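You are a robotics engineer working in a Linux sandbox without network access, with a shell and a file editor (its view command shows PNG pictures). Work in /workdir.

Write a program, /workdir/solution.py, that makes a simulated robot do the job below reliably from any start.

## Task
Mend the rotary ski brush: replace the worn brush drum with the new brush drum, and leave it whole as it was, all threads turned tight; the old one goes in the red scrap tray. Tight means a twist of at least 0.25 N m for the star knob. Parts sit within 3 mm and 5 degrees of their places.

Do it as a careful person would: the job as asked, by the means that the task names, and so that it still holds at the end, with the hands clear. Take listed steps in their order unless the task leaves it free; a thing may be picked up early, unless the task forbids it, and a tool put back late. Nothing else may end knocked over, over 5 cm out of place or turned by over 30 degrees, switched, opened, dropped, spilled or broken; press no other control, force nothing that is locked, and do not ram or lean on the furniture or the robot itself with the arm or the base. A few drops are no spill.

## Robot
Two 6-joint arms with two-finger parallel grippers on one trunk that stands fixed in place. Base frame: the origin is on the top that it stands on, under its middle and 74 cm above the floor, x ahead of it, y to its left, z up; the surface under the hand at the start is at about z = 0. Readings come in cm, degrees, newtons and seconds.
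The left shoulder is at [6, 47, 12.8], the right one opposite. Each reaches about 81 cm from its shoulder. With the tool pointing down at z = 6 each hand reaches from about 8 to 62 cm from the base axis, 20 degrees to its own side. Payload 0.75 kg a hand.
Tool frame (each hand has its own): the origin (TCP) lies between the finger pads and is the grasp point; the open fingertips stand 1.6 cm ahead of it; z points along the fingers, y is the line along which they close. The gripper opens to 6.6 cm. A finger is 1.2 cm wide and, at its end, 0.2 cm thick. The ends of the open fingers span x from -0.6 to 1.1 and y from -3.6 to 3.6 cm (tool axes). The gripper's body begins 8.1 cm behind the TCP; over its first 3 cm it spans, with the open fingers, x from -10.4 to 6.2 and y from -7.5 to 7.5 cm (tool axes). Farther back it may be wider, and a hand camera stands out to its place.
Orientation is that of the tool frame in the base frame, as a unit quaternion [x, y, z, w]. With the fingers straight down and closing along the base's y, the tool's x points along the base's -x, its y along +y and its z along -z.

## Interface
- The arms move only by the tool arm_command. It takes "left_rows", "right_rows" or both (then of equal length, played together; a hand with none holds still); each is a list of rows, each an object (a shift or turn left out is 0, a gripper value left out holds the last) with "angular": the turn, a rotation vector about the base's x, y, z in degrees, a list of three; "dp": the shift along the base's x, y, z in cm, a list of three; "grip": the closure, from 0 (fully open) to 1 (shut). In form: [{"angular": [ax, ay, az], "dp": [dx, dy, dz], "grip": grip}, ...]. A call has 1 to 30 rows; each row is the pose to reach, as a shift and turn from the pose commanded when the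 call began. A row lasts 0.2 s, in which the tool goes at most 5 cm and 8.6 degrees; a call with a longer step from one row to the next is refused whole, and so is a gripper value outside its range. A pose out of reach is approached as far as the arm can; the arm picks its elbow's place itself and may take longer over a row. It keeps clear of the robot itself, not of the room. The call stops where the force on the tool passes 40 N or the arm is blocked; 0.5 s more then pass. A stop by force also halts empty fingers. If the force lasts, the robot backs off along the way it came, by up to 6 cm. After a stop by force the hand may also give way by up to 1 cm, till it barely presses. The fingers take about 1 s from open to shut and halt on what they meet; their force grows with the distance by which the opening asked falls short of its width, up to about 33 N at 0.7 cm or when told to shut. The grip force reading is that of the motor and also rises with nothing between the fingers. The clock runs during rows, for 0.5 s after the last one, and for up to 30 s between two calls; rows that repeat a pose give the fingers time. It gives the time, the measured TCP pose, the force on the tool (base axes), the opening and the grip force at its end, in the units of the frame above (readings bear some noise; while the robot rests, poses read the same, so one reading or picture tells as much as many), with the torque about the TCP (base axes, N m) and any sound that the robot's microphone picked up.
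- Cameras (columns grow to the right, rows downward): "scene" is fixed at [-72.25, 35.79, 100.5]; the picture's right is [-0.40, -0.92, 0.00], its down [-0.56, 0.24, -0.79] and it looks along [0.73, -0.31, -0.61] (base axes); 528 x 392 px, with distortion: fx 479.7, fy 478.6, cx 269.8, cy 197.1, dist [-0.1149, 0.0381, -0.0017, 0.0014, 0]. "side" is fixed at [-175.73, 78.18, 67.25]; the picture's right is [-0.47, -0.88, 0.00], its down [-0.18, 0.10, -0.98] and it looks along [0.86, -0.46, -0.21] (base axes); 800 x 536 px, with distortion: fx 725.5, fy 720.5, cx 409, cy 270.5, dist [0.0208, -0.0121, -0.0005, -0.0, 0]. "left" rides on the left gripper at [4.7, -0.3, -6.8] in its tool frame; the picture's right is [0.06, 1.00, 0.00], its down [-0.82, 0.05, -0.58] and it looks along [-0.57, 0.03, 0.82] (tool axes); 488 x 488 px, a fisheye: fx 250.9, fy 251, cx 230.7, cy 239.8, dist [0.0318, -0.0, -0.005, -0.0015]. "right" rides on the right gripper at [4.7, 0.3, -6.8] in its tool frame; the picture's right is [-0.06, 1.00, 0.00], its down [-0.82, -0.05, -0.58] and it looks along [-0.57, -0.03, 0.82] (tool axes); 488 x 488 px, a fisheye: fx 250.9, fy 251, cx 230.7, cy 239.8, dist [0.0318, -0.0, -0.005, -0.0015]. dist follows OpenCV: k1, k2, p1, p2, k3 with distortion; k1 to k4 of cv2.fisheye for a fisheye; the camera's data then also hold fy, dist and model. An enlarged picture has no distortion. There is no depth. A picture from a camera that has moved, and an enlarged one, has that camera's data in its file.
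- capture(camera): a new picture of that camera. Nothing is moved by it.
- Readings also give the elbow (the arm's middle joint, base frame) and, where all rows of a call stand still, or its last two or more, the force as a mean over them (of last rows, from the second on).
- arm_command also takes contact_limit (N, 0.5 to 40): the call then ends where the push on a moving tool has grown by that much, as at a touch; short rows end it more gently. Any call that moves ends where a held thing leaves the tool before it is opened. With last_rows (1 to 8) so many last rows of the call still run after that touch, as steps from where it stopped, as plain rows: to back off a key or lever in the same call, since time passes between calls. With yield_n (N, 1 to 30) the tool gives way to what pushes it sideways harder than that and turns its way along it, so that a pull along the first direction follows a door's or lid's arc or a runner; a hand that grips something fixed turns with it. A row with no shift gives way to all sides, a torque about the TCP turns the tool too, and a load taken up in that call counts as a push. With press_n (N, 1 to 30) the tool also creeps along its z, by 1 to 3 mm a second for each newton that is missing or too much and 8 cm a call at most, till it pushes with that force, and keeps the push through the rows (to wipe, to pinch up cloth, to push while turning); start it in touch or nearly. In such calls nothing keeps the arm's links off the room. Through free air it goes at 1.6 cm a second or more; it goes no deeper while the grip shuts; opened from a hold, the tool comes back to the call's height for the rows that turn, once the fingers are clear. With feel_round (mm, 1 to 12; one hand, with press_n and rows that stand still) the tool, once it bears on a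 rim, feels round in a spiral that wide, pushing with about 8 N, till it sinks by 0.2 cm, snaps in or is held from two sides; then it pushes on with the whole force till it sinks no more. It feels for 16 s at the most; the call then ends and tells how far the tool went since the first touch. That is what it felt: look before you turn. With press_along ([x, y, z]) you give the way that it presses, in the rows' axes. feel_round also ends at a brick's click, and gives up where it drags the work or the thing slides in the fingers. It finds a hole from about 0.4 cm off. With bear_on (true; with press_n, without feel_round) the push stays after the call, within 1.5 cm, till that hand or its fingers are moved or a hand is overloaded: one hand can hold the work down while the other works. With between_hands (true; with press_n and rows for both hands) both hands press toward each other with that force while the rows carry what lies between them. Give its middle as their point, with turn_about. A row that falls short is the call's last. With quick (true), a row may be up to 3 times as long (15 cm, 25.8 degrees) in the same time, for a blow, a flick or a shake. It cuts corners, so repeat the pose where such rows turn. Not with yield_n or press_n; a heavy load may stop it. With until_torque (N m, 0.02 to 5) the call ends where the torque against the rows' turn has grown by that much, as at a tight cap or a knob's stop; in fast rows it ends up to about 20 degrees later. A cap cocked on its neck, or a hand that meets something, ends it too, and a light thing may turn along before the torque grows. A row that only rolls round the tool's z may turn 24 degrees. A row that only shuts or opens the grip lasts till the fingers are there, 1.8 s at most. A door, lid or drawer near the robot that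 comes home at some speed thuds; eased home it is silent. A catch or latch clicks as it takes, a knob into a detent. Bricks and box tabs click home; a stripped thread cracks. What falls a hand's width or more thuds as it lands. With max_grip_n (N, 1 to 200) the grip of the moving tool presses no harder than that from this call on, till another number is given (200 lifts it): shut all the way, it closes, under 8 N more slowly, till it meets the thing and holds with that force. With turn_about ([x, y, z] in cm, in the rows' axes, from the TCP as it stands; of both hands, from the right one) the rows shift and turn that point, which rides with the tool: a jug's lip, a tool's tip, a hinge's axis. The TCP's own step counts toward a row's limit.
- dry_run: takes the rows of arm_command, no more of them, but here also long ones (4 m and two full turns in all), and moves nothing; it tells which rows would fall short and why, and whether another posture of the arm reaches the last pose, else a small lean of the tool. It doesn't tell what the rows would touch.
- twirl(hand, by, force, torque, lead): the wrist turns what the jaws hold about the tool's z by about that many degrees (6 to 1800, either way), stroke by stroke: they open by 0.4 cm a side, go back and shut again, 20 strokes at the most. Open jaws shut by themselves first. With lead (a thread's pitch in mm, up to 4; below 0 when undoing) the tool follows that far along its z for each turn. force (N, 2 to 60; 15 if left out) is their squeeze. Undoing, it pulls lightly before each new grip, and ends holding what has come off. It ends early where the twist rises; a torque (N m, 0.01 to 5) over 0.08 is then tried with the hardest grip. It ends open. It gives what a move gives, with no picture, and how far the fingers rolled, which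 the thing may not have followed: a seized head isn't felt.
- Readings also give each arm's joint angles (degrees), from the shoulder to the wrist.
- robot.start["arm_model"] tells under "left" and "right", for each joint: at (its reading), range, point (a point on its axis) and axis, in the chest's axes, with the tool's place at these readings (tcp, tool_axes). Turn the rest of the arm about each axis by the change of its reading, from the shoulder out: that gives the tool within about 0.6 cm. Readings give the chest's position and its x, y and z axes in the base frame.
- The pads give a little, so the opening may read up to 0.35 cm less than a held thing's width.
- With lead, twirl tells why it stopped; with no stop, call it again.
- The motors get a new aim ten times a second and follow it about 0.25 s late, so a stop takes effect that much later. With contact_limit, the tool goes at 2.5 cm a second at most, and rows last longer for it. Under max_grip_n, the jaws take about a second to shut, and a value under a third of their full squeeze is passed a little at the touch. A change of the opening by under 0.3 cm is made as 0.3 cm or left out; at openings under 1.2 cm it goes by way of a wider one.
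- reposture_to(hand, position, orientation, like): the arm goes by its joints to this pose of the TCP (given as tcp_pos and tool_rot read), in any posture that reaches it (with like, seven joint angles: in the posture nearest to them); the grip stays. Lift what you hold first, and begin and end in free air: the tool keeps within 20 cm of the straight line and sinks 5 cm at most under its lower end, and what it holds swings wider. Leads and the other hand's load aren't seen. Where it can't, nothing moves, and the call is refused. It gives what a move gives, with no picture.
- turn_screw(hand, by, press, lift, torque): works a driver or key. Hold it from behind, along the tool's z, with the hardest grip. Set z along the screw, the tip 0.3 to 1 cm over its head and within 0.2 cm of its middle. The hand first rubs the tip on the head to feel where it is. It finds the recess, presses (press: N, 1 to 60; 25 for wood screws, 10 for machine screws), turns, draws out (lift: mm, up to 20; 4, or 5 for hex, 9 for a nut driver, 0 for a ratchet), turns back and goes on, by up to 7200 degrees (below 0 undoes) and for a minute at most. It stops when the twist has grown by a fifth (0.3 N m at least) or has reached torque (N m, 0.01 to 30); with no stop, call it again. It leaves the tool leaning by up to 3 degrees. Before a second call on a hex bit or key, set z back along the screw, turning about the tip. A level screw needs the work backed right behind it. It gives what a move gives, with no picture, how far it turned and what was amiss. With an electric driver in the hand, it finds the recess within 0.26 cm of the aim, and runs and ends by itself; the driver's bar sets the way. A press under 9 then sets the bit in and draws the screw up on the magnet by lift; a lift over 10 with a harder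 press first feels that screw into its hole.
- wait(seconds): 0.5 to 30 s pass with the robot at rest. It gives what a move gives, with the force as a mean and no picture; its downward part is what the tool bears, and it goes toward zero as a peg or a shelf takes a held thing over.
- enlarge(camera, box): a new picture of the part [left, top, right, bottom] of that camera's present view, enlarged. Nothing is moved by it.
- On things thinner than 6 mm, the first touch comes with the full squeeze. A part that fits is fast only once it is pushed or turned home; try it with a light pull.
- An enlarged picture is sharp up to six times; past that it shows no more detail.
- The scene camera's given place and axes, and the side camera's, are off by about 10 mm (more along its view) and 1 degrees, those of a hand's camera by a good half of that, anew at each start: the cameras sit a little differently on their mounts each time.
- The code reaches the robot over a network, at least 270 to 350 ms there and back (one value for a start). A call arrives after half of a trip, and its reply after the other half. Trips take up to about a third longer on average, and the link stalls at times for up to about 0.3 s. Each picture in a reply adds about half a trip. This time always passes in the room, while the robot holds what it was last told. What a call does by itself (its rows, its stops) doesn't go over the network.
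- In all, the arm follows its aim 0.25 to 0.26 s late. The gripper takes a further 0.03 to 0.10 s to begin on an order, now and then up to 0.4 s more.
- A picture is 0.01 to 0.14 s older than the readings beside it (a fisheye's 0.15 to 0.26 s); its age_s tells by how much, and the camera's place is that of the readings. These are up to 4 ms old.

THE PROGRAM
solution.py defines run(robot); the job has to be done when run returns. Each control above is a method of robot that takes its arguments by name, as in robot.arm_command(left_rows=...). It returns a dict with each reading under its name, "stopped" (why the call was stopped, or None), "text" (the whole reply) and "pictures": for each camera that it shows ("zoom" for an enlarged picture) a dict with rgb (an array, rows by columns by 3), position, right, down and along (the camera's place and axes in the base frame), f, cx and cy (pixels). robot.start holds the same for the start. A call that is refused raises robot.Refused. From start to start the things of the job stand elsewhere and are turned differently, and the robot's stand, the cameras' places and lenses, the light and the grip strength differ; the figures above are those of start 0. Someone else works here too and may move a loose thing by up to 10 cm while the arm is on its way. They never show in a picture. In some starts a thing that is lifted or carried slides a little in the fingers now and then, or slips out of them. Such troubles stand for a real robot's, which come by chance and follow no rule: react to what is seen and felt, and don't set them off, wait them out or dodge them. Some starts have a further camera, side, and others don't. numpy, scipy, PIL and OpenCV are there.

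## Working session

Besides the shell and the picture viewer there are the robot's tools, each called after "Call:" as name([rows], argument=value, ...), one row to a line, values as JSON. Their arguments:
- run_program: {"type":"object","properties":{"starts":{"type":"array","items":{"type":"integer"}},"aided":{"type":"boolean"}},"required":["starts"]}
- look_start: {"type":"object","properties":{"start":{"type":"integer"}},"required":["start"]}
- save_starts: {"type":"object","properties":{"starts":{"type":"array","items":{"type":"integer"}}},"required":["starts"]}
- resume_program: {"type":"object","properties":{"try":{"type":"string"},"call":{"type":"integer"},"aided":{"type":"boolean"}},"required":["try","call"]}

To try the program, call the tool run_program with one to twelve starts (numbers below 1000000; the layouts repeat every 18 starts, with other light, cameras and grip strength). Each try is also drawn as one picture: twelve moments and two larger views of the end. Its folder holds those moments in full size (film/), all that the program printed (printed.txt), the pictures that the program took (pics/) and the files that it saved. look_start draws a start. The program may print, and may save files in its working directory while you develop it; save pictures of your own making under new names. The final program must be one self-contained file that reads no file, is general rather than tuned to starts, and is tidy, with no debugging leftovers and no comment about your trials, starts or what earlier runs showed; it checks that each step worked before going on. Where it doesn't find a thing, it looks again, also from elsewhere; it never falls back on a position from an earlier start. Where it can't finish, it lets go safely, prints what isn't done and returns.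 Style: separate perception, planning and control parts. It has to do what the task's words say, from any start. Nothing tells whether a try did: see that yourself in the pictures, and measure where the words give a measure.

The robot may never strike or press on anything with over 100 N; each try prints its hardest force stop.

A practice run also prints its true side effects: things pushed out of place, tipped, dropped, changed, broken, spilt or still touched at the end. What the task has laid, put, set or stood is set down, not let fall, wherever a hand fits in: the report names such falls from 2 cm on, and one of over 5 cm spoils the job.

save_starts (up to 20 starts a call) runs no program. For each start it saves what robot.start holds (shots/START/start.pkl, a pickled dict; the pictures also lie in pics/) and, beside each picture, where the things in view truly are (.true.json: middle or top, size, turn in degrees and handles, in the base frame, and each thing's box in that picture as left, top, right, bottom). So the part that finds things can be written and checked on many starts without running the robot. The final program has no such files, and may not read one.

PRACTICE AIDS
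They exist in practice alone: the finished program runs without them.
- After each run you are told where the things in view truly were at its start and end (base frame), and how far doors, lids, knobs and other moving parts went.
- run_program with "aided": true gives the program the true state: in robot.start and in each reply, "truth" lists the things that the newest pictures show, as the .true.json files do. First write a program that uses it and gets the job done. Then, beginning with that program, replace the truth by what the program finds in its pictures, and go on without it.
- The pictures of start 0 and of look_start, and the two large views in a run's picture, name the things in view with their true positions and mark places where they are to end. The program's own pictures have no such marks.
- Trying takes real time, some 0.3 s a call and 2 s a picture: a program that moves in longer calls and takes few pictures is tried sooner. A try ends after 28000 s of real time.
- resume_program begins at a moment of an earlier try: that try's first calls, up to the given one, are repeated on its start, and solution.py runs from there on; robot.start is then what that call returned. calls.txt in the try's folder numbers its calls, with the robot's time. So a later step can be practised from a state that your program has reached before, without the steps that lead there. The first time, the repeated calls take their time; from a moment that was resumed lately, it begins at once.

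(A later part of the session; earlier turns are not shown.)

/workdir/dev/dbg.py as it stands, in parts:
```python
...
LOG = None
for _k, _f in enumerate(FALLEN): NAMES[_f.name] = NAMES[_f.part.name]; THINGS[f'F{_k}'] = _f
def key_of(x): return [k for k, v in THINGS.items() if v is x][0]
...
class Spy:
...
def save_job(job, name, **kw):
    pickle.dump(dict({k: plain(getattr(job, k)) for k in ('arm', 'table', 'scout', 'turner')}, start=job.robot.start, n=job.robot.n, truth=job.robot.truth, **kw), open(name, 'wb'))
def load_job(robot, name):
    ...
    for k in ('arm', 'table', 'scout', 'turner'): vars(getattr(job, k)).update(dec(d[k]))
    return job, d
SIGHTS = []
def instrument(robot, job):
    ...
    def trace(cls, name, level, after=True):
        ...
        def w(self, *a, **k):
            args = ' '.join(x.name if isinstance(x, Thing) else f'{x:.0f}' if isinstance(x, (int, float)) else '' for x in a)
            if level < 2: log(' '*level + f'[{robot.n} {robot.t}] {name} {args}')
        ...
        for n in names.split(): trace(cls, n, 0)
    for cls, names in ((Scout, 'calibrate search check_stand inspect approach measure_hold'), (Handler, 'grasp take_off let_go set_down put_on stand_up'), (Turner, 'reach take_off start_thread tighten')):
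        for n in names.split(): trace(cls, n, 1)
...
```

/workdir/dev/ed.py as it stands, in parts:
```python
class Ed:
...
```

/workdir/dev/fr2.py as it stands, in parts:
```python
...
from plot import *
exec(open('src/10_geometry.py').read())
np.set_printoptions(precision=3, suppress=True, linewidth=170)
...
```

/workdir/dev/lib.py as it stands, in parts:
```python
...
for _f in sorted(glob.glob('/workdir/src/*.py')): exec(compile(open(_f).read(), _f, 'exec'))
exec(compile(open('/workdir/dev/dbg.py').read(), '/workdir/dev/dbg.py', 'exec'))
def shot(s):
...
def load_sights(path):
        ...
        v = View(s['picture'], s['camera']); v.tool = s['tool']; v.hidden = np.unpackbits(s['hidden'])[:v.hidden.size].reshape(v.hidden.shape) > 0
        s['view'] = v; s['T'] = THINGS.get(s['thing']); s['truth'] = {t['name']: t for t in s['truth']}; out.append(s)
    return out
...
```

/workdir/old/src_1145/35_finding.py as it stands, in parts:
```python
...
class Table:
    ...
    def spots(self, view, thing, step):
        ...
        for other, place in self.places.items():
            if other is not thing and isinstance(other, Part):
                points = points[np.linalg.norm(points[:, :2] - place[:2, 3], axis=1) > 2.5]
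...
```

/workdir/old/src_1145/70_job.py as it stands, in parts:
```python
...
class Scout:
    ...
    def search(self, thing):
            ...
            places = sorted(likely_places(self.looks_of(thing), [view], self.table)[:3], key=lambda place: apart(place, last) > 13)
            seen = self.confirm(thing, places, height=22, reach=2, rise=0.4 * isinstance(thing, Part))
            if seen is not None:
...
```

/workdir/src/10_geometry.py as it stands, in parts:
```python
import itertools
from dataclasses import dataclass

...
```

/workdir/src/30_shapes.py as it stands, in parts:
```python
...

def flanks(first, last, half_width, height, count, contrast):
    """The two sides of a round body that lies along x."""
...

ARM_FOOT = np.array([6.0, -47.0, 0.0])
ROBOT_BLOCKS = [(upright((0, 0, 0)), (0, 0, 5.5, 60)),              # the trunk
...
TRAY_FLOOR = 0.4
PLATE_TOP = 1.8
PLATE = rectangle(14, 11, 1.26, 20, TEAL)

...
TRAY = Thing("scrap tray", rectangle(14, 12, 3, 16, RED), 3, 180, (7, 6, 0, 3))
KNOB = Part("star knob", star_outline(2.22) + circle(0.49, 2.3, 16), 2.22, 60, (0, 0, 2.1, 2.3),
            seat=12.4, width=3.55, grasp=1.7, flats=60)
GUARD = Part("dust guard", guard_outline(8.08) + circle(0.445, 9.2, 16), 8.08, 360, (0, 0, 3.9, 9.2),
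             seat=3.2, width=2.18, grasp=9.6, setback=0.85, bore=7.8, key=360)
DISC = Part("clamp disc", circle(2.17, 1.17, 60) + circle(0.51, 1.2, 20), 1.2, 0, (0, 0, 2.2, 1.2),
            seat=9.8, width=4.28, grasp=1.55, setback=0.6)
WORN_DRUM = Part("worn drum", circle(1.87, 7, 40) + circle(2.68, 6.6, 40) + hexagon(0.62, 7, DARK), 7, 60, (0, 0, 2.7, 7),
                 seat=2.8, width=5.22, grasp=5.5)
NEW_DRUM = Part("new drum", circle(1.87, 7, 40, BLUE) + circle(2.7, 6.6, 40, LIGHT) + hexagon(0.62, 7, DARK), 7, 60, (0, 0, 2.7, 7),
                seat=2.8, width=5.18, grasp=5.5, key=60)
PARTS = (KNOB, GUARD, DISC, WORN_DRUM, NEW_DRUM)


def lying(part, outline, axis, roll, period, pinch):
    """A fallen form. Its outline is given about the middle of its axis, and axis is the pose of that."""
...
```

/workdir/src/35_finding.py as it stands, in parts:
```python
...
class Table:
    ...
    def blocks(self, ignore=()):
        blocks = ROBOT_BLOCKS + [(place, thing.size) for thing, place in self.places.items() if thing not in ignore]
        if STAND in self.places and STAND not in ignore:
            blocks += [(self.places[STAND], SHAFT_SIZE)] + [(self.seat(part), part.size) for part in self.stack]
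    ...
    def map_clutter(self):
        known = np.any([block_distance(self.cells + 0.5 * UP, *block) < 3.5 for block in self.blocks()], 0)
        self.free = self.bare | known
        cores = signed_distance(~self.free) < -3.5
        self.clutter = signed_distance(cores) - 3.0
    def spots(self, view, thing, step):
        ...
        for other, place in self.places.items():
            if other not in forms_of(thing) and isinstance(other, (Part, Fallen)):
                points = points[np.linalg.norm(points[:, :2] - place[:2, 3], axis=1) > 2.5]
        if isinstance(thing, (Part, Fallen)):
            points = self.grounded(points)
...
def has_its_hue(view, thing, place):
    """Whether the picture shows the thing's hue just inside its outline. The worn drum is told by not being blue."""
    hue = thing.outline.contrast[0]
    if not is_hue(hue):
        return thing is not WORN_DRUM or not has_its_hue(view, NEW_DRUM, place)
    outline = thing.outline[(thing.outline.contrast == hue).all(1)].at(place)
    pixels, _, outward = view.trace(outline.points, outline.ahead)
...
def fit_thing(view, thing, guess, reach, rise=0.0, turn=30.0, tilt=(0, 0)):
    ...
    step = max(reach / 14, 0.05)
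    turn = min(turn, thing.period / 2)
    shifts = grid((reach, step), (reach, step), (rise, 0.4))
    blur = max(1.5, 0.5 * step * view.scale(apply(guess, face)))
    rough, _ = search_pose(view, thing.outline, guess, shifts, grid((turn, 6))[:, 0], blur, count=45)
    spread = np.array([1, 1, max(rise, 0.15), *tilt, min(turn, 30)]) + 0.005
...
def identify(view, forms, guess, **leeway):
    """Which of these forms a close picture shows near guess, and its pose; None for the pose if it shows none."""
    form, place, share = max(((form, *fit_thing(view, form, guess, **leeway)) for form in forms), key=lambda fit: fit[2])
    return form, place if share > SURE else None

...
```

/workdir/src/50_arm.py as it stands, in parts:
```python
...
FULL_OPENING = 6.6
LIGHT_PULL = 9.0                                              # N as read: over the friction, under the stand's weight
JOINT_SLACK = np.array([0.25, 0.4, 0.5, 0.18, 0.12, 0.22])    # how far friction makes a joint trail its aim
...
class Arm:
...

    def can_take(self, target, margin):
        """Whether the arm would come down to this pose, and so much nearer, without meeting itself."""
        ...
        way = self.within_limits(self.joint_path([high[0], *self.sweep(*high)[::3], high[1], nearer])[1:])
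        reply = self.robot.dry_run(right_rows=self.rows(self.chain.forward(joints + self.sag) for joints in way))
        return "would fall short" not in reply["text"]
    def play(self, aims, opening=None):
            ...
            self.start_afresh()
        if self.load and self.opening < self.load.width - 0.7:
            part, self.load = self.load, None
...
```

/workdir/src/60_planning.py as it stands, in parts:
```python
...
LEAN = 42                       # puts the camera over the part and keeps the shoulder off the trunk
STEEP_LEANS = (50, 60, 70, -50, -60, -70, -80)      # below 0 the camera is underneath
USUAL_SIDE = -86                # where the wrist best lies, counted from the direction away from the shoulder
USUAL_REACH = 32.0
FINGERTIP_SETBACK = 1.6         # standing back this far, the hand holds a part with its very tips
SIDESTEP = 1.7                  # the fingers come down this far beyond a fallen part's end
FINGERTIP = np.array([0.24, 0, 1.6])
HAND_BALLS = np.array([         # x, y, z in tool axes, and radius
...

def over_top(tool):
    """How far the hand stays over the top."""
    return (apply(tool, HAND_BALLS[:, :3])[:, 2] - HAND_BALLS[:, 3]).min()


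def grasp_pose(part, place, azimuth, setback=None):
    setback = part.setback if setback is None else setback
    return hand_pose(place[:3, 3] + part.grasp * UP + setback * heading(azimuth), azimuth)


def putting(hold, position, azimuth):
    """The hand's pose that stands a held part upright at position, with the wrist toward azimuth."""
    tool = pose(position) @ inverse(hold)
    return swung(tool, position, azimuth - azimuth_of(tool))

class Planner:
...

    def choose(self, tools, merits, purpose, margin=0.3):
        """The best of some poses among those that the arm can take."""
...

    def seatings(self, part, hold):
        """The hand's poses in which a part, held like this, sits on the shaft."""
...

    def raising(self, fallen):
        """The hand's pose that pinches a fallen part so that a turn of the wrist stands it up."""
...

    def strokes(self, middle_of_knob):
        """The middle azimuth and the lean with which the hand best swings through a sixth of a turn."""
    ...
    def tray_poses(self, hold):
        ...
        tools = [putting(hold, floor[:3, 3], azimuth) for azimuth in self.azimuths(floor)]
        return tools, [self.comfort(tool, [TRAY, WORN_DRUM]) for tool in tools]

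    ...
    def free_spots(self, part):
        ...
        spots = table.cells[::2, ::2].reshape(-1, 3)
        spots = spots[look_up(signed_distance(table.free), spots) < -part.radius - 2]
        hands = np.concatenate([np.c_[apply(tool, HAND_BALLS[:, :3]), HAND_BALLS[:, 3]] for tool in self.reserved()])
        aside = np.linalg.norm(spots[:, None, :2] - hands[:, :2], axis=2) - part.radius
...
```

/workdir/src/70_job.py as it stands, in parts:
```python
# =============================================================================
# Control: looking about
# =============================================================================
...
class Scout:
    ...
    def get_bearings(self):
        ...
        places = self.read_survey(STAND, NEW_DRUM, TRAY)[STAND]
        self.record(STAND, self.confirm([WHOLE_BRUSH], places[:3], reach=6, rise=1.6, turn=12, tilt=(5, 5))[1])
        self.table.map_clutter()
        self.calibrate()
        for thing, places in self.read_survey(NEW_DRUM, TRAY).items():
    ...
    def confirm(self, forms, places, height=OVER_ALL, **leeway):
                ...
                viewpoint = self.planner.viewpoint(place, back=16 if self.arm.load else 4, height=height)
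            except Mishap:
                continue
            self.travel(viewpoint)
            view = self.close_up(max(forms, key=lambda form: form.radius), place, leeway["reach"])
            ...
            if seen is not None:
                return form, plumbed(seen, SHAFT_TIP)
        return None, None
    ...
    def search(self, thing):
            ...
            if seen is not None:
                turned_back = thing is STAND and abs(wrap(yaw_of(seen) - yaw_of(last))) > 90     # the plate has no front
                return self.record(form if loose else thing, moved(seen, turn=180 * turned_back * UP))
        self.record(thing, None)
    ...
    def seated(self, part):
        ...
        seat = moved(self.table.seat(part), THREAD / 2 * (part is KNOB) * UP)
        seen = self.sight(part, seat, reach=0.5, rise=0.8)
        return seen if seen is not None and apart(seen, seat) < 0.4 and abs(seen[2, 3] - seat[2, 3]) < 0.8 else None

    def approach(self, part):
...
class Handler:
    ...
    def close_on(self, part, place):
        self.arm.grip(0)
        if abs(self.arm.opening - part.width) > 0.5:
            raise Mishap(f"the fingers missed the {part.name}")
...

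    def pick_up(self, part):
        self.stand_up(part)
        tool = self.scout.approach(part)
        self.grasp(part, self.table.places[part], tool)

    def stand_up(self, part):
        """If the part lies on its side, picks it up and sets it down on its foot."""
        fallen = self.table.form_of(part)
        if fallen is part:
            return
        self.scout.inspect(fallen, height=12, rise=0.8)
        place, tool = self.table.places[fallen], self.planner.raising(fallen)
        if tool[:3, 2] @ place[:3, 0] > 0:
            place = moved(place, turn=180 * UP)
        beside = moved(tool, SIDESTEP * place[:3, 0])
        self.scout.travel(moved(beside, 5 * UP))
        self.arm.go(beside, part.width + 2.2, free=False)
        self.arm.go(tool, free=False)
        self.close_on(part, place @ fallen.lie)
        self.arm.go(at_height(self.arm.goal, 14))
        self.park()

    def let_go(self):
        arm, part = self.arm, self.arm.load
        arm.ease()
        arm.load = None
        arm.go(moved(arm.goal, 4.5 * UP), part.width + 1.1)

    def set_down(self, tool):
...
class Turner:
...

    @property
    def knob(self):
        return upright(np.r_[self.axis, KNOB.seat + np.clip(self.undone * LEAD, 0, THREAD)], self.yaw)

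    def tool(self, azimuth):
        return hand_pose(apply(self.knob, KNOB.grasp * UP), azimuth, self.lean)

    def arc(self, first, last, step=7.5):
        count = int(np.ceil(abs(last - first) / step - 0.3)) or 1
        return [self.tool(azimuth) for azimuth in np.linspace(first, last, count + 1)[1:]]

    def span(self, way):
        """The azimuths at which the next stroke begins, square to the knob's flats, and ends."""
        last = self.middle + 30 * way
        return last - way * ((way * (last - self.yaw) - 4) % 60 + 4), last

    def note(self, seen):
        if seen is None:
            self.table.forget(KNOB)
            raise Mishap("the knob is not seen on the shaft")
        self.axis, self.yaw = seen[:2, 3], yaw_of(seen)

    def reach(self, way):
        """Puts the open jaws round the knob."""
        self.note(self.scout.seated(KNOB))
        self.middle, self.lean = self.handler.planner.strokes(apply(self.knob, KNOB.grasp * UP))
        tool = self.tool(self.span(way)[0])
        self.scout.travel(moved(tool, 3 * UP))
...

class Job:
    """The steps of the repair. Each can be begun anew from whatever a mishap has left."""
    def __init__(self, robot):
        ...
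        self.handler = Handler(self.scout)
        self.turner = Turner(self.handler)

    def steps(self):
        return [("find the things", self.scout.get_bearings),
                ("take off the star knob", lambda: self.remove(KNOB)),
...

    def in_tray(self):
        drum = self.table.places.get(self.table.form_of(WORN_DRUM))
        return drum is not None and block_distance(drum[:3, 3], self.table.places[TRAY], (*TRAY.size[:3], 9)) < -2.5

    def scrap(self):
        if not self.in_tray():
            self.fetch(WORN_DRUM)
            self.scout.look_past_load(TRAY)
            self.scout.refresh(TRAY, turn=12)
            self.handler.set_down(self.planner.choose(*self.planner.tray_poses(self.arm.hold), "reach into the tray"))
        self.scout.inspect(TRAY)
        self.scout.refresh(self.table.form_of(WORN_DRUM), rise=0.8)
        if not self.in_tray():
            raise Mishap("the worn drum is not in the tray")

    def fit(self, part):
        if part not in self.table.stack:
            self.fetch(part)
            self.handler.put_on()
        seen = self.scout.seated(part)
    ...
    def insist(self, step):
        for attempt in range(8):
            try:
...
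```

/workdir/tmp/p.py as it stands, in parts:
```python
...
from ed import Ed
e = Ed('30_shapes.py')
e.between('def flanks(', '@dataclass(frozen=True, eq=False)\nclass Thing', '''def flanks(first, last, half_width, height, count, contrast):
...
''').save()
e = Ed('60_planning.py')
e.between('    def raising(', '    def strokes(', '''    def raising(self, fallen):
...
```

```bash
cd /workdir; grep -n -E "TEST DROP.*knob" runs/036_start108/log.txt | cut -c1-200;  awk '/TEST DROP.*knob/{f=1} f' runs/036_start108/log.txt | grep -E "sight#.*knob|find" | head -14 | cut -c1-190; ls runs/036_start108/pics | tail -3; ls runs/036_start108/pics | wc -l
```

```text
708:!!!! TEST DROP 565 row 4 star knob [10.0, -22.9, 1.8] y-137.0 t90 f0.0
   sight#94 star knob q0.19 [  4.02 -16.54  11.76] y-59.0 t0.0 d [-0.1   0.02 -1.  ] | star knob [10.0, -22.9, 1.8] y-137.0 t90 f0.0 0.5s NONE
   find star knob [(36.4, -67.3, -1), (37.3, -28.7, 45), (-14.9, -40.1, 45)] | star knob [10.0, -22.9, 1.8] y-137.0 t90 f0.0 0.4s
   sight#95 star knob q0.03 [ 36.3  -66.89  -0.34] y-2.5 t0.0 d [-0.11  0.45 -0.84] | star knob [10.0, -22.9, 1.8] y-137.0 t90 f0.0 0.9s NONE
   sight#96 star knob q0.13 [ 36.39 -31.14  -0.28] y39.6 t0.0 d [-0.89 -2.48 -0.78] | star knob [10.0, -22.9, 1.8] y-137.0 t90 f0.0 1.4s NONE
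   sight#97 star knob q0.14 [-15.94 -41.22   1.69] y72.5 t0.0 d [-1.06 -1.14  1.19] | star knob [10.0, -22.9, 1.8] y-137.0 t90 f0.0 1.2s NONE
   find star knob [(11.1, -23.9, 3), (13.1, -66.7, 8), (-16.6, 4.8, 17), (-12.8, -39.5, 46)] | star knob [10.0, -22.9, 1.8] y-137.0 t90 f0.0 0.6s
   sight#98 star knob q0.19 [ 10.13 -24.29  -1.26] y7.9 t0.0 d [-0.93 -0.4  -1.76] | star knob [10.0, -22.9, 1.8] y-137.0 t90 f0.0 1.2s NONE
   find star knob [(31.5, -83.3, 4), (-14.9, -37.3, 5), (9.8, -23.9, 23)] | star knob [10.0, -22.9, 1.8] y-137.0 t90 f0.0 0.5s
   sight#99 star knob q0.15 [ 31.81 -84.06  -0.03] y18.0 t0.0 d [ 0.29 -0.8  -0.53] | star knob [10.0, -22.9, 1.8] y-137.0 t90 f0.0 0.9s NONE
   find star knob [(48.5, -65.5, 18), (38.1, -73.9, 49), (43.9, -67.3, 6)] | star knob [10.0, -22.9, 1.8] y-137.0 t90 f0.0 0.6s
   sight#100 star knob q0.18 [ 50.62 -65.88  -0.06] y11.8 t0.0 d [ 2.12 -0.37 -0.56] | star knob [10.0, -22.9, 1.8] y-137.0 t90 f0.0 1.1s NONE
   sight#101 star knob q0.27 [ 39.31 -76.48   0.58] y74.1 t0.0 d [ 1.2  -2.59  0.08] | star knob [10.0, -22.9, 1.8] y-137.0 t90 f0.0 1.2s NONE
   sight#102 star knob q0.20 [ 46.72 -69.5   -1.08] y14.3 t0.0 d [ 2.79 -2.17 -1.58] | star knob [10.0, -22.9, 1.8] y-137.0 t90 f0.0 1.2s NONE
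   find star knob [(38.8, -70.7, 50), (45.5, -66.2, -6)] | star knob [10.0, -22.9, 1.8] y-137.0 t90 f0.0 0.7s
995_right.png
997_right.json
997_right.png
514
```

```bash
cd /workdir; python3 - <<'EOF'
exec(open('/workdir/dev/lib.py').read())
S = load_sights('runs/036_start108'); ims=[]
for k,s in enumerate(S):
    if k<94: continue
    v=s['view']; P=np.array([10.6,-23.2,1.8]); c=v.project(P)
    if v.shows(c,20) and v.scale(P)>20 and len(ims)<6:
        R=int(3.6*v.scale(P)); print(k, v.scale(P), v.camera[:3,3])
        im = overlay(v, None, None, 2); M = np.float32([[125/R, 0, 250-c[0]*250/R], [0, 125/R, 250-c[1]*250/R]])
        ims.append(cv2.warpAffine(im, M, (500, 500), flags=cv2.INTER_CUBIC))
while len(ims)%3: ims.append(ims[0]*0)
cv2.imwrite('tmp/m.png', np.vstack([np.hstack(ims[i:i+3]) for i in range(0,len(ims),3)]))
EOF
```

```text
98 47.10692012928752 [ 15.29 -25.21  29.16]
115 46.798388878926154 [ 15.48 -24.7   29.3 ]
127 46.91994470567482 [ 15.52 -24.75  29.22]
141 46.990706970266544 [ 15.72 -25.46  29.09]
154 47.2759635170048 [ 15.25 -24.7   29.1 ]
171 47.00725123840127 [ 15.91 -25.77  29.33]
```

View /workdir/tmp/m.png

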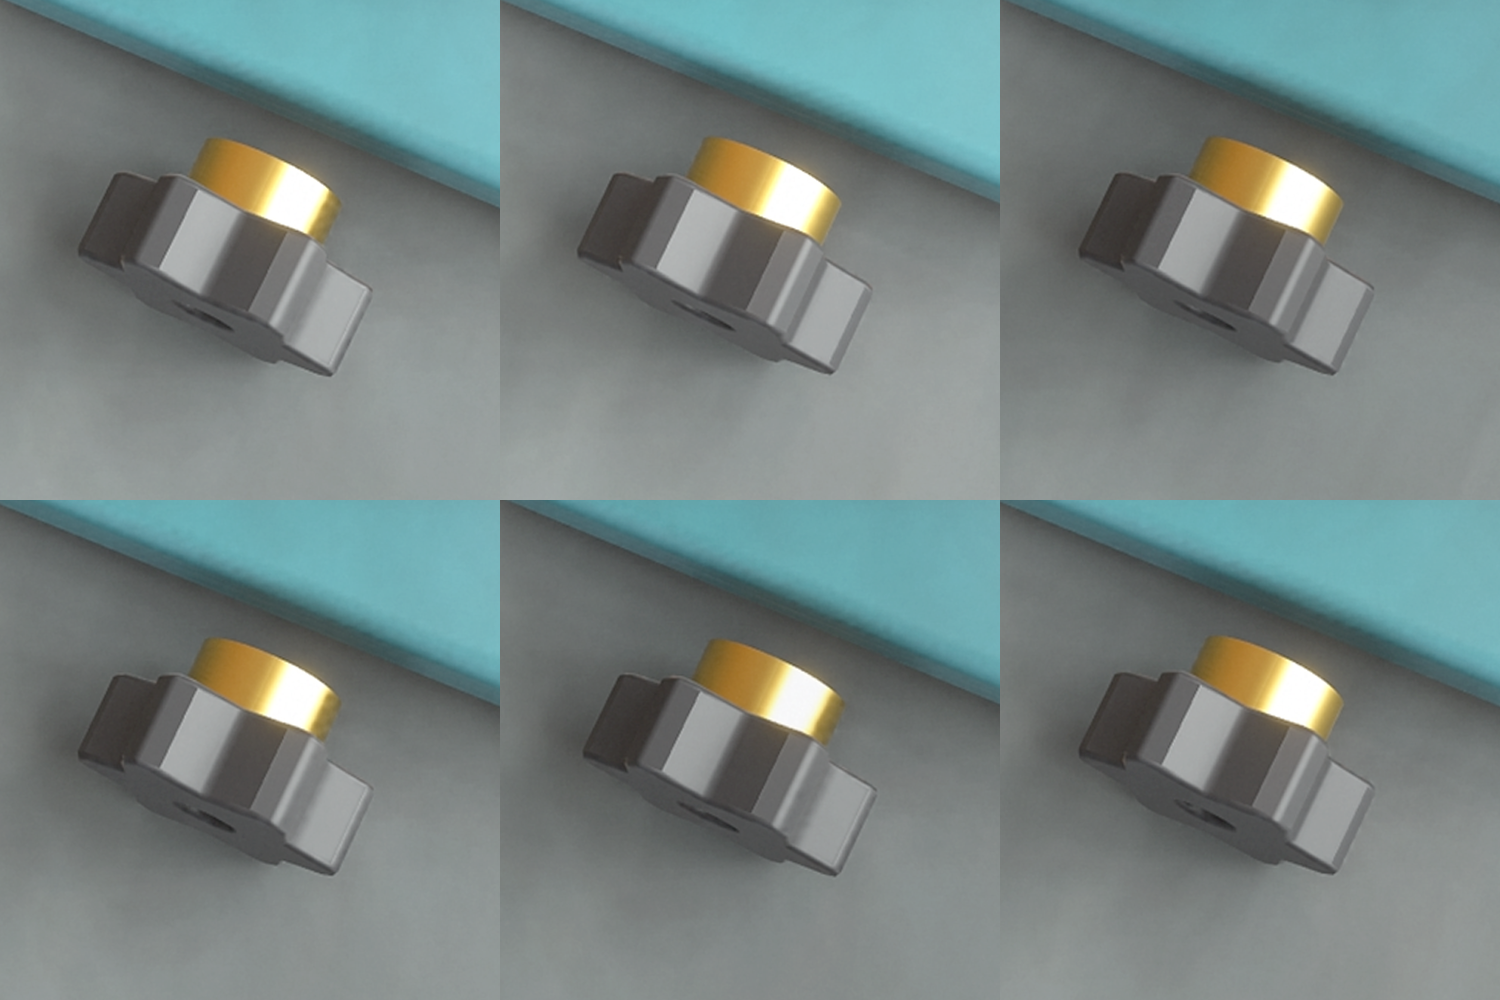

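```bash
cd /workdir; python3 - <<'EOF'
import pickle
log = pickle.load(open('runs/036_start117/calls.pkl','rb'))
for n in range(334, 345): print(n+1, log[n][0], log[n][2]['text'][:160].replace('\n',' | ') if log[n][0]=='dry_run' else log[n][2].get('right_joint angles'))
EOF
sed -n 424,432p runs/036_start117/log.txt | cut -c1-160; cat dev/t21.py
```

```text
335 dry_run every row is in reach
336 arm_command [8.4, -14.3, 0.0, 116.6, 33.2, 104.9, 46.2]
337 enlarge None
338 arm_command [25.2, -3.2, 0.0, 83.7, 34.9, 94.0, 96.1]
339 capture None
340 dry_run every row is in reach
341 arm_command [74.0, -7.7, 0.0, 110.3, 41.9, 63.8, 97.1]
342 enlarge None
343 dry_run every row is in reach
344 arm_command [-8.9, -2.4, 0.0, 104.0, 40.5, 92.5, 65.2]
345 enlarge None
!!!! MISHAP 337 671.9 the hand has no room to look p[ 23.55 -33.9   22.35] az-40 err[-0.24 -0.11  0.35] w6.6 F[5.9, 0.5, 1.4] Tz-0.2
!!!! MISHAP 337 671.9 the hand has no room to look p[ 23.55 -33.9   22.35] az-40 err[-0.24 -0.11  0.35] w6.6 F[5.9, 0.5, 1.4] Tz-0.2
    [338 677.0] follow    p[ 33.09 -21.81  31.57] az-70 err[ 0.09  0.19 -0.43] w6.6 F[-5.5, -2.9, -4.4] Tz0.14 
   find worn drum [(17.0, -16.5, 6), (1.6, -5.4, 27), (17.9, -66.3, 132), (37.0, -35.2, 20)] | worn drum [17.8, -16.8, 5.3] y-54.0 t0 f1.8 0.9s
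    [341 682.1] follow    p[ 4.66 -8.21 21.75] az-40 err[ 0.   -0.24 -0.25] w6.6 F[2.3, 6.0, 1.3] Tz0.05 
   sight#57 worn drum q0.23 [ 1.6  -4.14  1.38] y15.1 t0.0 d [-0.    1.27  0.88] | worn drum [17.8, -16.8, 5.3] y-54.0 t0 f1.8 0.6s NONE
   sight#58 F2 q0.48 [-0.66 -2.75  0.67] y-0.3 t0.0 d [-2.26  2.66  0.17] | fallen worn drum [17.8, -16.8, 5.3] y-54.0 t0 f1.8 1.4s NONE
!!!! MISHAP 342 682.1 the hand has no room to look p[ 4.66 -8.21 21.75] az-40 err[ 0.   -0.24 -0.25] w6.6 F[2.3, 6.0, 1.3] Tz0.05
    [344 689.1] follow    p[ 37.83 -38.97  22.27] az-80 err[0.1  0.19 0.27] w6.6 F[-6.2, 1.6, -2.6] Tz-0.12 
exec(open('/workdir/dev/lib.py').read())
F = FALLEN[int(sys.argv[1])]; rng = np.random.default_rng(1); ok = n = 0
lean = lambda t: np.degrees(np.arctan2(-(t[:3,2] @ heading(azimuth_of(t))), -t[2,2]))
for s in (95,96,99,101,102,103,104,106):
  for rep in range(int(sys.argv[2])):
    r = Stub(); r.n=0; job, d = load_job(r, f'runs/032_start{s}/state7.pkl'); pl, arm, table = job.planner, job.arm, job.table
    a, b = table.places[GUARD][:3,3], table.places[STAND][:3,3]; table.forget(F.part)
    while True:
        place = upright((a + rng.uniform(0, 1) * (b - a) + rng.normal(0, 6, 3)) * (1,1,0), rng.uniform(-180, 180))
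        if table.distance(place[:3,3][None])[0] > 4.5: break
    table.places[F] = place; t0 = time.time(); msg = f'{s} {place[:2,3]} {yaw_of(place):4.0f} room {table.distance(place[:3,3][None], [F])[0]:.0f}'; n += 1
    try:
        pl.viewpoint(place, back=0, height=12)
        tool = pl.raising(F)
        if tool[:3, 2] @ place[:3, 0] > 0: place = moved(place, turn=180 * UP)
        msg += f' pick side {wrap(azimuth_of(tool)-pl.outward(tool)):.0f} lean {lean(tool):.0f} free {pl.freedom(tool):.0f} clr {pl.clearance(tool,[F]):.1f}'
        way = pl.route(moved(tool, 5*UP)); arm.joint_path(way)
        arm.load, arm.hold = F.part, inverse(tool) @ place @ F.lie; table.forget(F.part); arm.joints = arm.posture(at_height(tool, 14))
        end = pl.parking(F.part, arm.hold); way = pl.route(moved(end, 3*UP)); jp = arm.joint_path(way)
        low = min(apply(t @ arm.hold, F.part.hull)[:,2].min() for t in way)
        msg += f' | park {end[:2,3]} side {wrap(azimuth_of(end)-pl.outward(end)):.0f} lean {lean(end):.0f} free {pl.freedom(end):.0f} low {low:.1f} j6 {jp[0,5]:.0f}>{jp[-1,5]:.0f}'
        p = end @ arm.hold; table.places[F.part] = upright(p[:3,3], yaw_of(p)); arm.load = None; arm.joints = arm.posture(moved(end, 4.5*UP))
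        arm.joint_path(pl.route(pl.viewpoint(p, back=0, height=30)))
        tools, merits = pl.grasps(F.part, table.places[F.part]); msg += f' | repick {max(merits):.1f}'; ok += 1
        if low < 1 or max(merits) < 0 or pl.freedom(end) < 5 or abs(tool[2,1]) > 0.1: print(msg)
    except Mishap as e: print(msg + ' MISHAP ' + str(e))
print(ok, n)
```

```bash
cd /workdir; cat > tmp/e.py <<'EOF'
exec(open('/workdir/dev/ed.py').read())
Ed('10_geometry.py').rep('from dataclasses import dataclass', 'from dataclasses import dataclass, field, replace').save()
e = Ed('30_shapes.py')
e.between('''    @property
    def hull(self):''', '''ARM_FOOT =''', '''    @property
    def fallen(self):
        return self is not forms_of(self)[0]


@dataclass(frozen=True, eq=False)
class Part(Thing):
    """A thing that sits on the stand's shaft. Once fallen, its origin is under its middle and x is toward its top."""
    seat: float             # the height of its foot there
    width: float            # what the jaws read when they hold it
    grasp: float            # how far over its foot the TCP then is
    pinch: tuple            # for a hold by the fingertips: how far from its foot, how deep, the least and most lean
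    setback: float = 0      # how far back from its axis the TCP is in the usual grasp
    bore: float = 0         # how far over its foot its bore begins
    key: float = 0          # the turn from one way that it fits to the next; 0 if any will do
    flats: float = 0        # the turn from one way to grip it to the next; 0 if any will do
    lie: np.ndarray = field(default_factory=pose)       # where its foot and axis are, if it has fallen

    @property
    def hull(self):
        """Points round its foot and round its face."""
        whole = forms_of(self)[0]
        rim = np.array([whole.radius * heading(azimuth) for azimuth in range(0, 360, 30)])
        return apply(self.lie, np.r_[[(0, 0, 0)], rim, rim + whole.face * UP])


''')
e.between('''KNOB = Part(''', '''PARTS = (''', '''KNOB = Part("star knob", star_outline(2.22) + circle(0.49, 2.3, 16), 2.22, 60, (0, 0, 2.1, 2.3),
            seat=12.4, width=3.55, grasp=1.7, pinch=(1.6, 0.35, -170, 180), flats=60)
GUARD = Part("dust guard", guard_outline(8.08) + circle(0.445, 9.2, 16), 8.08, 360, (0, 0, 3.9, 9.2),
             seat=3.2, width=2.18, grasp=9.6, pinch=(8.6, 0.5, -80, 70), setback=0.85, bore=7.8, key=360)
DISC = Part("clamp disc", circle(2.17, 1.17, 60) + circle(0.51, 1.2, 20), 1.2, 0, (0, 0, 2.2, 1.2),
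            seat=9.8, width=4.28, grasp=1.55, pinch=(0.75, 0.3, -70, 70), setback=0.6)
WORN_DRUM = Part("worn drum", drum_outline(ANY, ANY), 7, 60, (0, 0, 2.7, 7),
                 seat=2.8, width=5.2, grasp=5.5, pinch=(4.6, 1.4, -130, 130))
NEW_DRUM = replace(WORN_DRUM, name="new drum", outline=drum_outline(BLUE, LIGHT), key=60)
''')
e.rep('''def flanks(''', '''def drum_outline(core, bristles):
    return circle(1.87, 7, 40, core) + circle(2.69, 6.6, 40, bristles) + hexagon(0.62, 7, DARK)


def flanks(''')
e.s = e.s[:e.s.index('def lying(part')] + '''def along_x(part, roll):
    """The pose of a part whose middle is the origin and whose axis is x."""
    return pose((-part.size[3] / 2, 0, 0), rotation([0, 90, 0]) @ rotation(roll * UP))


def fallen(part, outline, tilt, height, roll=0, period=360):
    """A part tilted this far with its middle at this height. The outline is given with its axis along x."""
    axis = pose(height * UP, rotation([0, tilt - 90, 0]))
    outline, lie = outline.at(axis), axis @ along_x(part, roll)
    length, _, top = replace(part, lie=lie).hull.max(0)
    return replace(part, outline=outline, face=outline.points[:, 2].mean(), period=period,
                   size=(length, part.radius, 0, min(top, 2 * height + 2.5)), lie=lie)


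def fallen_guards():
    """On its back, and on its face."""
    both = (flanks(-4.6, 3.48, 3.87, 0.5, 14, ORANGE)
            + flanks(3.8, 4.6, 1.19, 0, 3, ORANGE) + arch(4.6, 1.19, 1, ORANGE))
    trough = (arch(-4.6, 3.65, -1, ORANGE) + polyline([(3.48, -3.84, 0.68), (3.48, -1.5, 1.13)], 6, ORANGE)
              + polyline([(3.48, 1.5, 1.13), (3.48, 3.84, 0.68)], 6, ORANGE))
    dome = arch(-4.6, 3.9, 1, ORANGE) + arch(3.48, 3.9, 1, ORANGE)
    return [fallen(GUARD, both + trough, 90, 3.9, roll=-90), fallen(GUARD, both + dome, 84, 1.17, roll=90)]


def fallen_drums(drum, contrast):
    """On its side, and propped up on something."""
    outline = flanks(-3, 3, 2.68, 0.2, 16, contrast) + arch(3.1, 2.68, 1, contrast) + arch(-3.1, 2.68, 1, contrast)
    return [fallen(drum, outline, 90, 2.7, period=180), fallen(drum, outline, 65, 3.8)]


def fallen_knobs():
    """On two lobes, on two lobes and its brass stem, and upside down."""
    turned = along_x(KNOB, 90)
    stars = (star_outline(2.22) + star_outline(0.98)).at(turned)
    side = (stars[stars.points[:, 2] > 0] + flanks(-0.2, 1.1, 2.07, 0, 6, ANY)
            + flanks(-1.15, -0.25, 1.05, 0, 4, ANY) + arch(-1.15, 1.05, 1, ANY))
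    underside = (circle(1.05, 0, 30, ORANGE) + star_outline(0.98)).at(turned @ np.diag([1, -1, 1, 1]))
    return [fallen(KNOB, side, 90, 1.8, roll=90), fallen(KNOB, KNOB.outline.at(turned), 50, 1.55, roll=90),
            fallen(KNOB, underside, 180, 1.15, roll=90, period=60)]


def forms_of(thing):
    """All the ways in which a thing may be found: upright first, then on its side."""
    return [form for form in FORMS if form.name == thing.name] or [thing]


FORMS = list(PARTS)
FORMS += [*fallen_guards(), *fallen_drums(WORN_DRUM, ANY), *fallen_drums(NEW_DRUM, LIGHT), *fallen_knobs(),
          fallen(DISC, DISC.outline.at(along_x(DISC, 0)), 27, 1.5)]
LOOKALIKES = {WORN_DRUM: NEW_DRUM, KNOB: forms_of(KNOB)[-1]}        # each is told by not having the other's hue


'''
e.save()
e = Ed('35_finding.py')
e.rep('isinstance(other, (Part, Fallen))', 'isinstance(other, Part)').rep('isinstance(thing, (Part, Fallen))', 'isinstance(thing, Part)')
e.rep('''        blocks = ROBOT_BLOCKS + [(place, thing.size) for thing, place in self.places.items() if thing not in ignore]
''', '''        blocks = ROBOT_BLOCKS + [(place, thing.size) for thing, place in self.places.items() if thing not in (*ignore, TRAY)]
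        if TRAY in self.places:
            blocks += [(self.places[TRAY] @ place, size) for place, size in TRAY_WALLS]
''')
e.rep('''        self.free = self.bare | known
''', '''        self.free = self.bare | known | (self.grounded(self.cells)[..., 2] > 0)
''')
e.rep(''' The worn drum is told by not being blue."""''', '''"""''').rep('''        return thing is not WORN_DRUM or not has_its_hue(view, NEW_DRUM, place)
''', '''        other = LOOKALIKES.get(thing)
        return other is None or not has_its_hue(view, other, moved(place, (thing.face - other.face) * UP))
''')
e.rep('''    turn = min(turn, thing.period / 2)
''', '''    turn, tilt = min(turn, thing.period / 2), (8, 8) if thing.fallen else tilt
    yaws = grid((turn, 6))[:, 0]
    if thing is WHOLE_BRUSH:                    # its plate looks the same either way round
        yaws = np.r_[yaws, yaws + 180]
''').rep('shifts, grid((turn, 6))[:, 0], blur, count=45)', 'shifts, yaws, blur, count=45)')
e.rep('''    form, place, share = max(((form, *fit_thing(view, form, guess, **leeway)) for form in forms), key=lambda fit: fit[2])
''', '''    fits = [(form, *fit_thing(view, form, guess, **leeway)) for form in forms]
    form, place, share = max(fits, key=lambda fit: fit[2] + 0.1 * (fit[2] > SURE and not fit[0].fallen))
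''').save()
Ed('30_shapes.py').rep('''PLATE_TOP = 1.8
''', '''TRAY_WALLS = [(upright(reach * heading(turn), turn), (0.2, 13 - reach, 0, 3))
              for turn, reach in ((0, 6.8), (90, 5.8), (180, 6.8), (270, 5.8))]
PLATE_TOP = 1.8
''').save()
Ed('50_arm.py').between('''    def can_take(''', '''        reply = self.robot.dry_run''', '''    def can_take(self, target, run_up):
        """Whether the arm would come to this pose, and a little nearer, without meeting itself.
        It comes from above, and the last bit along its fingers."""
        nearer = moved(target, -0.3 * heading(yaw_toward(target[:3, 3] - self.shoulder)))
        before = nearer @ pose(-run_up * UP)
        high = [at_height(end, max(20, end[2, 3])) for end in (self.pose, before)]
        way = self.within_limits(self.joint_path([high[0], *self.sweep(*high)[::3], high[1], before, nearer])[1:])
''').rep('self.opening < self.load.width - 0.7:', 'self.opening < self.load.width - WIDTH_LEEWAY:').rep('''LIGHT_PULL =''', '''WIDTH_LEEWAY = 0.75                                           # how far a held part may read from its width
LIGHT_PULL =''').save()
e = Ed('60_planning.py')
e.rep('''STEEP_LEANS = (50, 60, 70, -50, -60, -70, -80)      # below 0 the camera is underneath
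''', '').rep('''SIDESTEP = 1.7                  # the fingers come down this far beyond a fallen part's end
''', '''RUN_UP = 4.0                    # to pinch a part, the hand goes this far along its fingers
''')
e.between('def over_top(', 'def grasp_pose(', '''def over_top(tool):
    """How far the hand stays over the top, apart from its fingertips; 0 if they don't."""
    heights = apply(tool, HAND_BALLS[:, :3])[:, 2] - HAND_BALLS[:, 3]
    return heights[2:].min() * (heights[:2].min() > 0)


def pinches(part):
    """The hand's poses, in an upright part's axes, in which its fingertips hold that."""
    height, depth, least, most = part.pinch
    return [hand_pose(height * UP, azimuth, lean) @ pose(depth * UP - FINGERTIP)
            for azimuth in range(0, 360, 30) for lean in range(least, most + 1, 10)]


''')
e.between('    def choose(', '    def seatings(', '''    def choose(self, tools, merits, purpose, run_up=0.0, results=None):
        """The best of some poses among those that the arm can take, or the result that goes with it."""
        merits = [merit - 1.5 * sum(alike(tool, old) for old in self.unlucky) for tool, merit in zip(tools, merits)]
        for k in np.argsort(merits)[::-1]:
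            if np.isfinite(merits[k]) and self.arm.can_take(tools[k], run_up):
                self.latest = tools[k]
                return (results or tools)[k]
        raise NoRoom(f"the hand has no room to {purpose}")

''')
e.between('    def raising(', '    def strokes(', '''    def rearranging(self, part):
        """How to pinch a part so that a turn of the wrist stands it up, or at least lays it on its side.
        Gives the hand's pose, the form in which the part can then be set down, and the present pose of that."""
        options, merits = [], []
        for pinch, end in itertools.product(pinches(part), np.arange(0, 360, part.period or 360)):
            place = self.table.places[part] @ upright((0, 0, 0), end) @ part.lie
            tool = place @ pinch
            form = next((form for form in forms_of(part)[:2] if over_top(form.lie @ pinch) > 0.5), None)
            if form and over_top(tool) > 0.5 and abs(tool[2, 1]) < 0.9:
                last = form.lie @ pinch
                comfort = min(self.comfort(tool @ pose(-back * UP), [part]) for back in (0, RUN_UP))
                options.append((tool, form, place @ inverse(form.lie)))
                merits.append(comfort + min(over_top(tool), 2) + min(over_top(last), 2) - 6 * last[2, 2]
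                              - 4 * abs(tool[2, 1]) - 8 * abs(last[2, 1]) - 15 * form.fallen
                              - 4 * (end == part.period == 180))
        return self.choose([tool for tool, _, _ in options], merits, f"pinch the {part.name}", RUN_UP, options)

''')
e.rep('self.comfort(tool, [TRAY, WORN_DRUM]) for', 'self.comfort(tool, forms_of(WORN_DRUM)) for')
e.rep('''        spots = spots[look_up(signed_distance(table.free), spots) < -part.radius - 2]
''', '''        spots = spots[(look_up(signed_distance(table.free), spots) < -part.radius - 2) & (table.grounded(spots)[:, 2] == 0)]
''').save()
Ed('10_geometry.py').rep('''# =============================================================================
# Geometry''', '''class NoRoom(Mishap):
    """The hand can't take any pose that would serve."""


# =============================================================================
# Geometry''').save()
e = Ed('70_job.py')
e.rep('''        self.record(STAND, self.confirm([WHOLE_BRUSH], places[:3], reach=6, rise=1.6, turn=12, tilt=(5, 5))[1])
''', '''        self.record(STAND, self.confirm([WHOLE_BRUSH], places[:3], reach=6, rise=1.6, turn=12, tilt=(5, 5))[1])
        self.record(STAND, plumbed(self.table.places[STAND], SHAFT_TIP))
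''').rep('return form, plumbed(seen, SHAFT_TIP)', 'return form, seen').rep('''            except Mishap:
                continue
''', '''            except NoRoom:
                continue
''').rep('''                turned_back = thing is STAND and abs(wrap(yaw_of(seen) - yaw_of(last))) > 90     # the plate has no front
''', '''                # The plate keeps its front, and a drum topples with its top away from where it fell.
                front = yaw_toward(seen[:3, 3] - last[:3, 3]) if loose else yaw_of(last)
                turned_back = form.period == 180 and abs(wrap(yaw_of(seen) - front)) > 90
''').rep('''        seen = self.sight(part, seat, reach=0.5, rise=0.8)
        return seen if seen is not None and apart(seen, seat) < 0.4 and abs(seen[2, 3] - seat[2, 3]) < 0.8 else None
''', '''        view = self.close_up(part, seat, 0.5)
        for reach, rise in ((0.5, 0.8), (0.15, 0)):
            seen = sight(view, part, seat, reach=reach, rise=rise)
            if seen is not None and apart(seen, seat) < 0.4 and abs(seen[2, 3] - seat[2, 3]) < 0.8:
                return seen
        return None
''').rep('abs(self.arm.opening - part.width) > 0.5:', 'abs(self.arm.opening - part.width) > WIDTH_LEEWAY:')
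e.between('    def pick_up(', '    def let_go(', '''    def pick_up(self, part):
        self.stand_up(part)
        try:
            tool = self.scout.approach(part)
        except NoRoom:
            self.rearrange(part)
            raise
        self.grasp(part, self.table.places[part], tool)

    def stand_up(self, part):
        """Sets a part on its foot if it has fallen over. That may take more than one go."""
        for _ in range(4):
            if not self.table.form_of(part).fallen:
                return
            self.rearrange(self.table.form_of(part))
        raise Mishap(f"the {part.name} does not stand")

    def rearrange(self, part):
        """Takes a part by the fingertips, however it lies, and sets it down in free space."""
        self.scout.inspect(part, height=12, rise=0.8)
        tool, form, place = self.planner.rearranging(part)
        self.scout.travel(tool @ pose(-RUN_UP * UP), part.width + 2.2)
        self.arm.go(tool, free=False)
        self.close_on(form, place)
        self.arm.go(at_height(self.arm.goal, 14))
        self.park()

''')
e.between('    def in_tray(', '    def fit(', '''    def in_tray(self):
        """Whether the worn drum stands in the tray, where the hand set it down."""
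        drum = self.table.places.get(WORN_DRUM)
        return self.scrapped and drum is not None and block_distance(drum[:3, 3], self.table.places[TRAY], (*TRAY.size[:3], 9)) < -2.5

    def scrap(self):
        if not self.in_tray():
            self.scrapped = False
            self.fetch(WORN_DRUM)
            self.scout.look_past_load(TRAY)
            self.scout.refresh(TRAY, turn=12)
            self.handler.set_down(self.planner.choose(*self.planner.tray_poses(self.arm.hold), "reach into the tray"))
            self.scrapped = True
        self.scout.inspect(TRAY)
        self.scout.refresh(WORN_DRUM, rise=0.8)
        if not self.in_tray():
            raise Mishap("the worn drum is not in the tray")

''').rep('''        self.turner = Turner(self.handler)

''', '''        self.turner = Turner(self.handler)
        self.scrapped = False

''').rep('for attempt in range(8):', 'for attempt in range(ATTEMPTS):').rep('''class Job:''', '''ATTEMPTS = 12                   # at one step


class Job:''').save()
Ed('/workdir/dev/dbg.py').rep("for _k, _f in enumerate(FALLEN): NAMES[_f.name] = NAMES[_f.part.name]; THINGS[f'F{_k}'] = _f", "for _f, _k in zip(FORMS[5:], 'Gback Gface Wside Wprop Nside Nprop Kside Ktip Kinv Dprop'.split()): THINGS[_k] = _f\nOLD = dict(F0='Gback', F1='Gface', F2='Wside', F3='Nside')").rep("put_on stand_up", "put_on rearrange").rep("args = ' '.join(x.name if", "args = ' '.join(key_of(x) if").rep("for k in ('arm', 'table', 'scout', 'turner')}, start", "for k in ('arm', 'table', 'scout', 'turner')}, scrapped=job.scrapped, start").rep("    return job, d\n", "    job.scrapped = d.get('scrapped', d.get('step', 0) > 4); job.table.map_clutter(); return job, d\n").save()
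Ed('/workdir/dev/lib.py').rep("THINGS.get(s['thing'])", "THINGS.get(OLD.get(s['thing'], s['thing']))").save()
EOF
python3 tmp/e.py; python3 - <<'EOF'
exec(open('/workdir/dev/lib.py').read())
for k,f in THINGS.items(): print(k, round(f.face,2), np.round(f.size,1), f.fallen, len(f.outline.points))
S = load_sights('runs/036_start108'); s=S[98]
for T in forms_of(KNOB):
    t0=time.time(); f,q = fit_thing(s['view'], T, at_height(s['guess'],0), reach=2.5, rise=0.8, turn=180); print(key_of(T), round(q,2), f[:3,3], yaw_of(f), tilt_of(f), time.time()-t0)
    if T is THINGS['Kside']:
        v=s['view']; c = v.project(apply(f, T.face*UP)); R = int(1.25*T.radius*v.scale(apply(f, T.face*UP)))
        im = overlay(v, T.outline.at(f), None, 4); M = np.float32([[100/R, 0, 400-c[0]*400/R], [0, 100/R, 400-c[1]*400/R]])
        cv2.imwrite('tmp/m.png', cv2.warpAffine(im, M, (800, 800), flags=cv2.INTER_CUBIC))
EOF
```

```text
stand 1.26 [7.  5.5 0.  1.8] False 80
brush 1.26 [7.  5.5 0.  1.8] False 142
scrap tray 3 [7 6 0 3] False 64
star knob 2.22 [0.  0.  2.1 2.3] False 88
dust guard 8.08 [0.  0.  3.9 9.2] False 78
clamp disc 1.2 [0.  0.  2.2 1.2] False 80
worn drum 7 [0.  0.  2.7 7. ] False 104
new drum 7 [0.  0.  2.7 7. ] False 104
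Gback 3.62 [3.5 3.9 0.  7.8] True 69
Gface 2.83 [3.9 3.9 0.  4.8] True 77
Wside 3.69 [3.5 2.7 0.  5.4] True 58
Wprop 4.7 [4.3 2.7 0.  7.7] True 58
Nside 3.69 [3.5 2.7 0.  5.4] True 58
Nprop 4.7 [4.3 2.7 0.  7.7] True 58
Kside 2.67 [1.1 2.1 0.  3.9] True 97
Ktip 2.25 [2.2 2.1 0.  3.8] True 88
Kinv 1.61 [2.1 2.1 0.  2.3] True 102
Dprop 2.01 [2.2 2.2 0.  3. ] True 80
star knob 0.21 [ 10.29 -24.05  -1.06] 6.285965840564835 0.0 0.8433723449707031
Kside 0.68 [ 10.53 -23.27   0.23] -48.81199810411533 2.016345801841971 2.4038166999816895
Ktip 0.23 [ 10.07 -22.71  -0.38] 133.70425346377374 3.4858076713109685 4.948553562164307
Kinv 0.0 [ 10.03 -23.24  -0.51] -24.01555301127805 5.977754411385344 0.570035457611084
```

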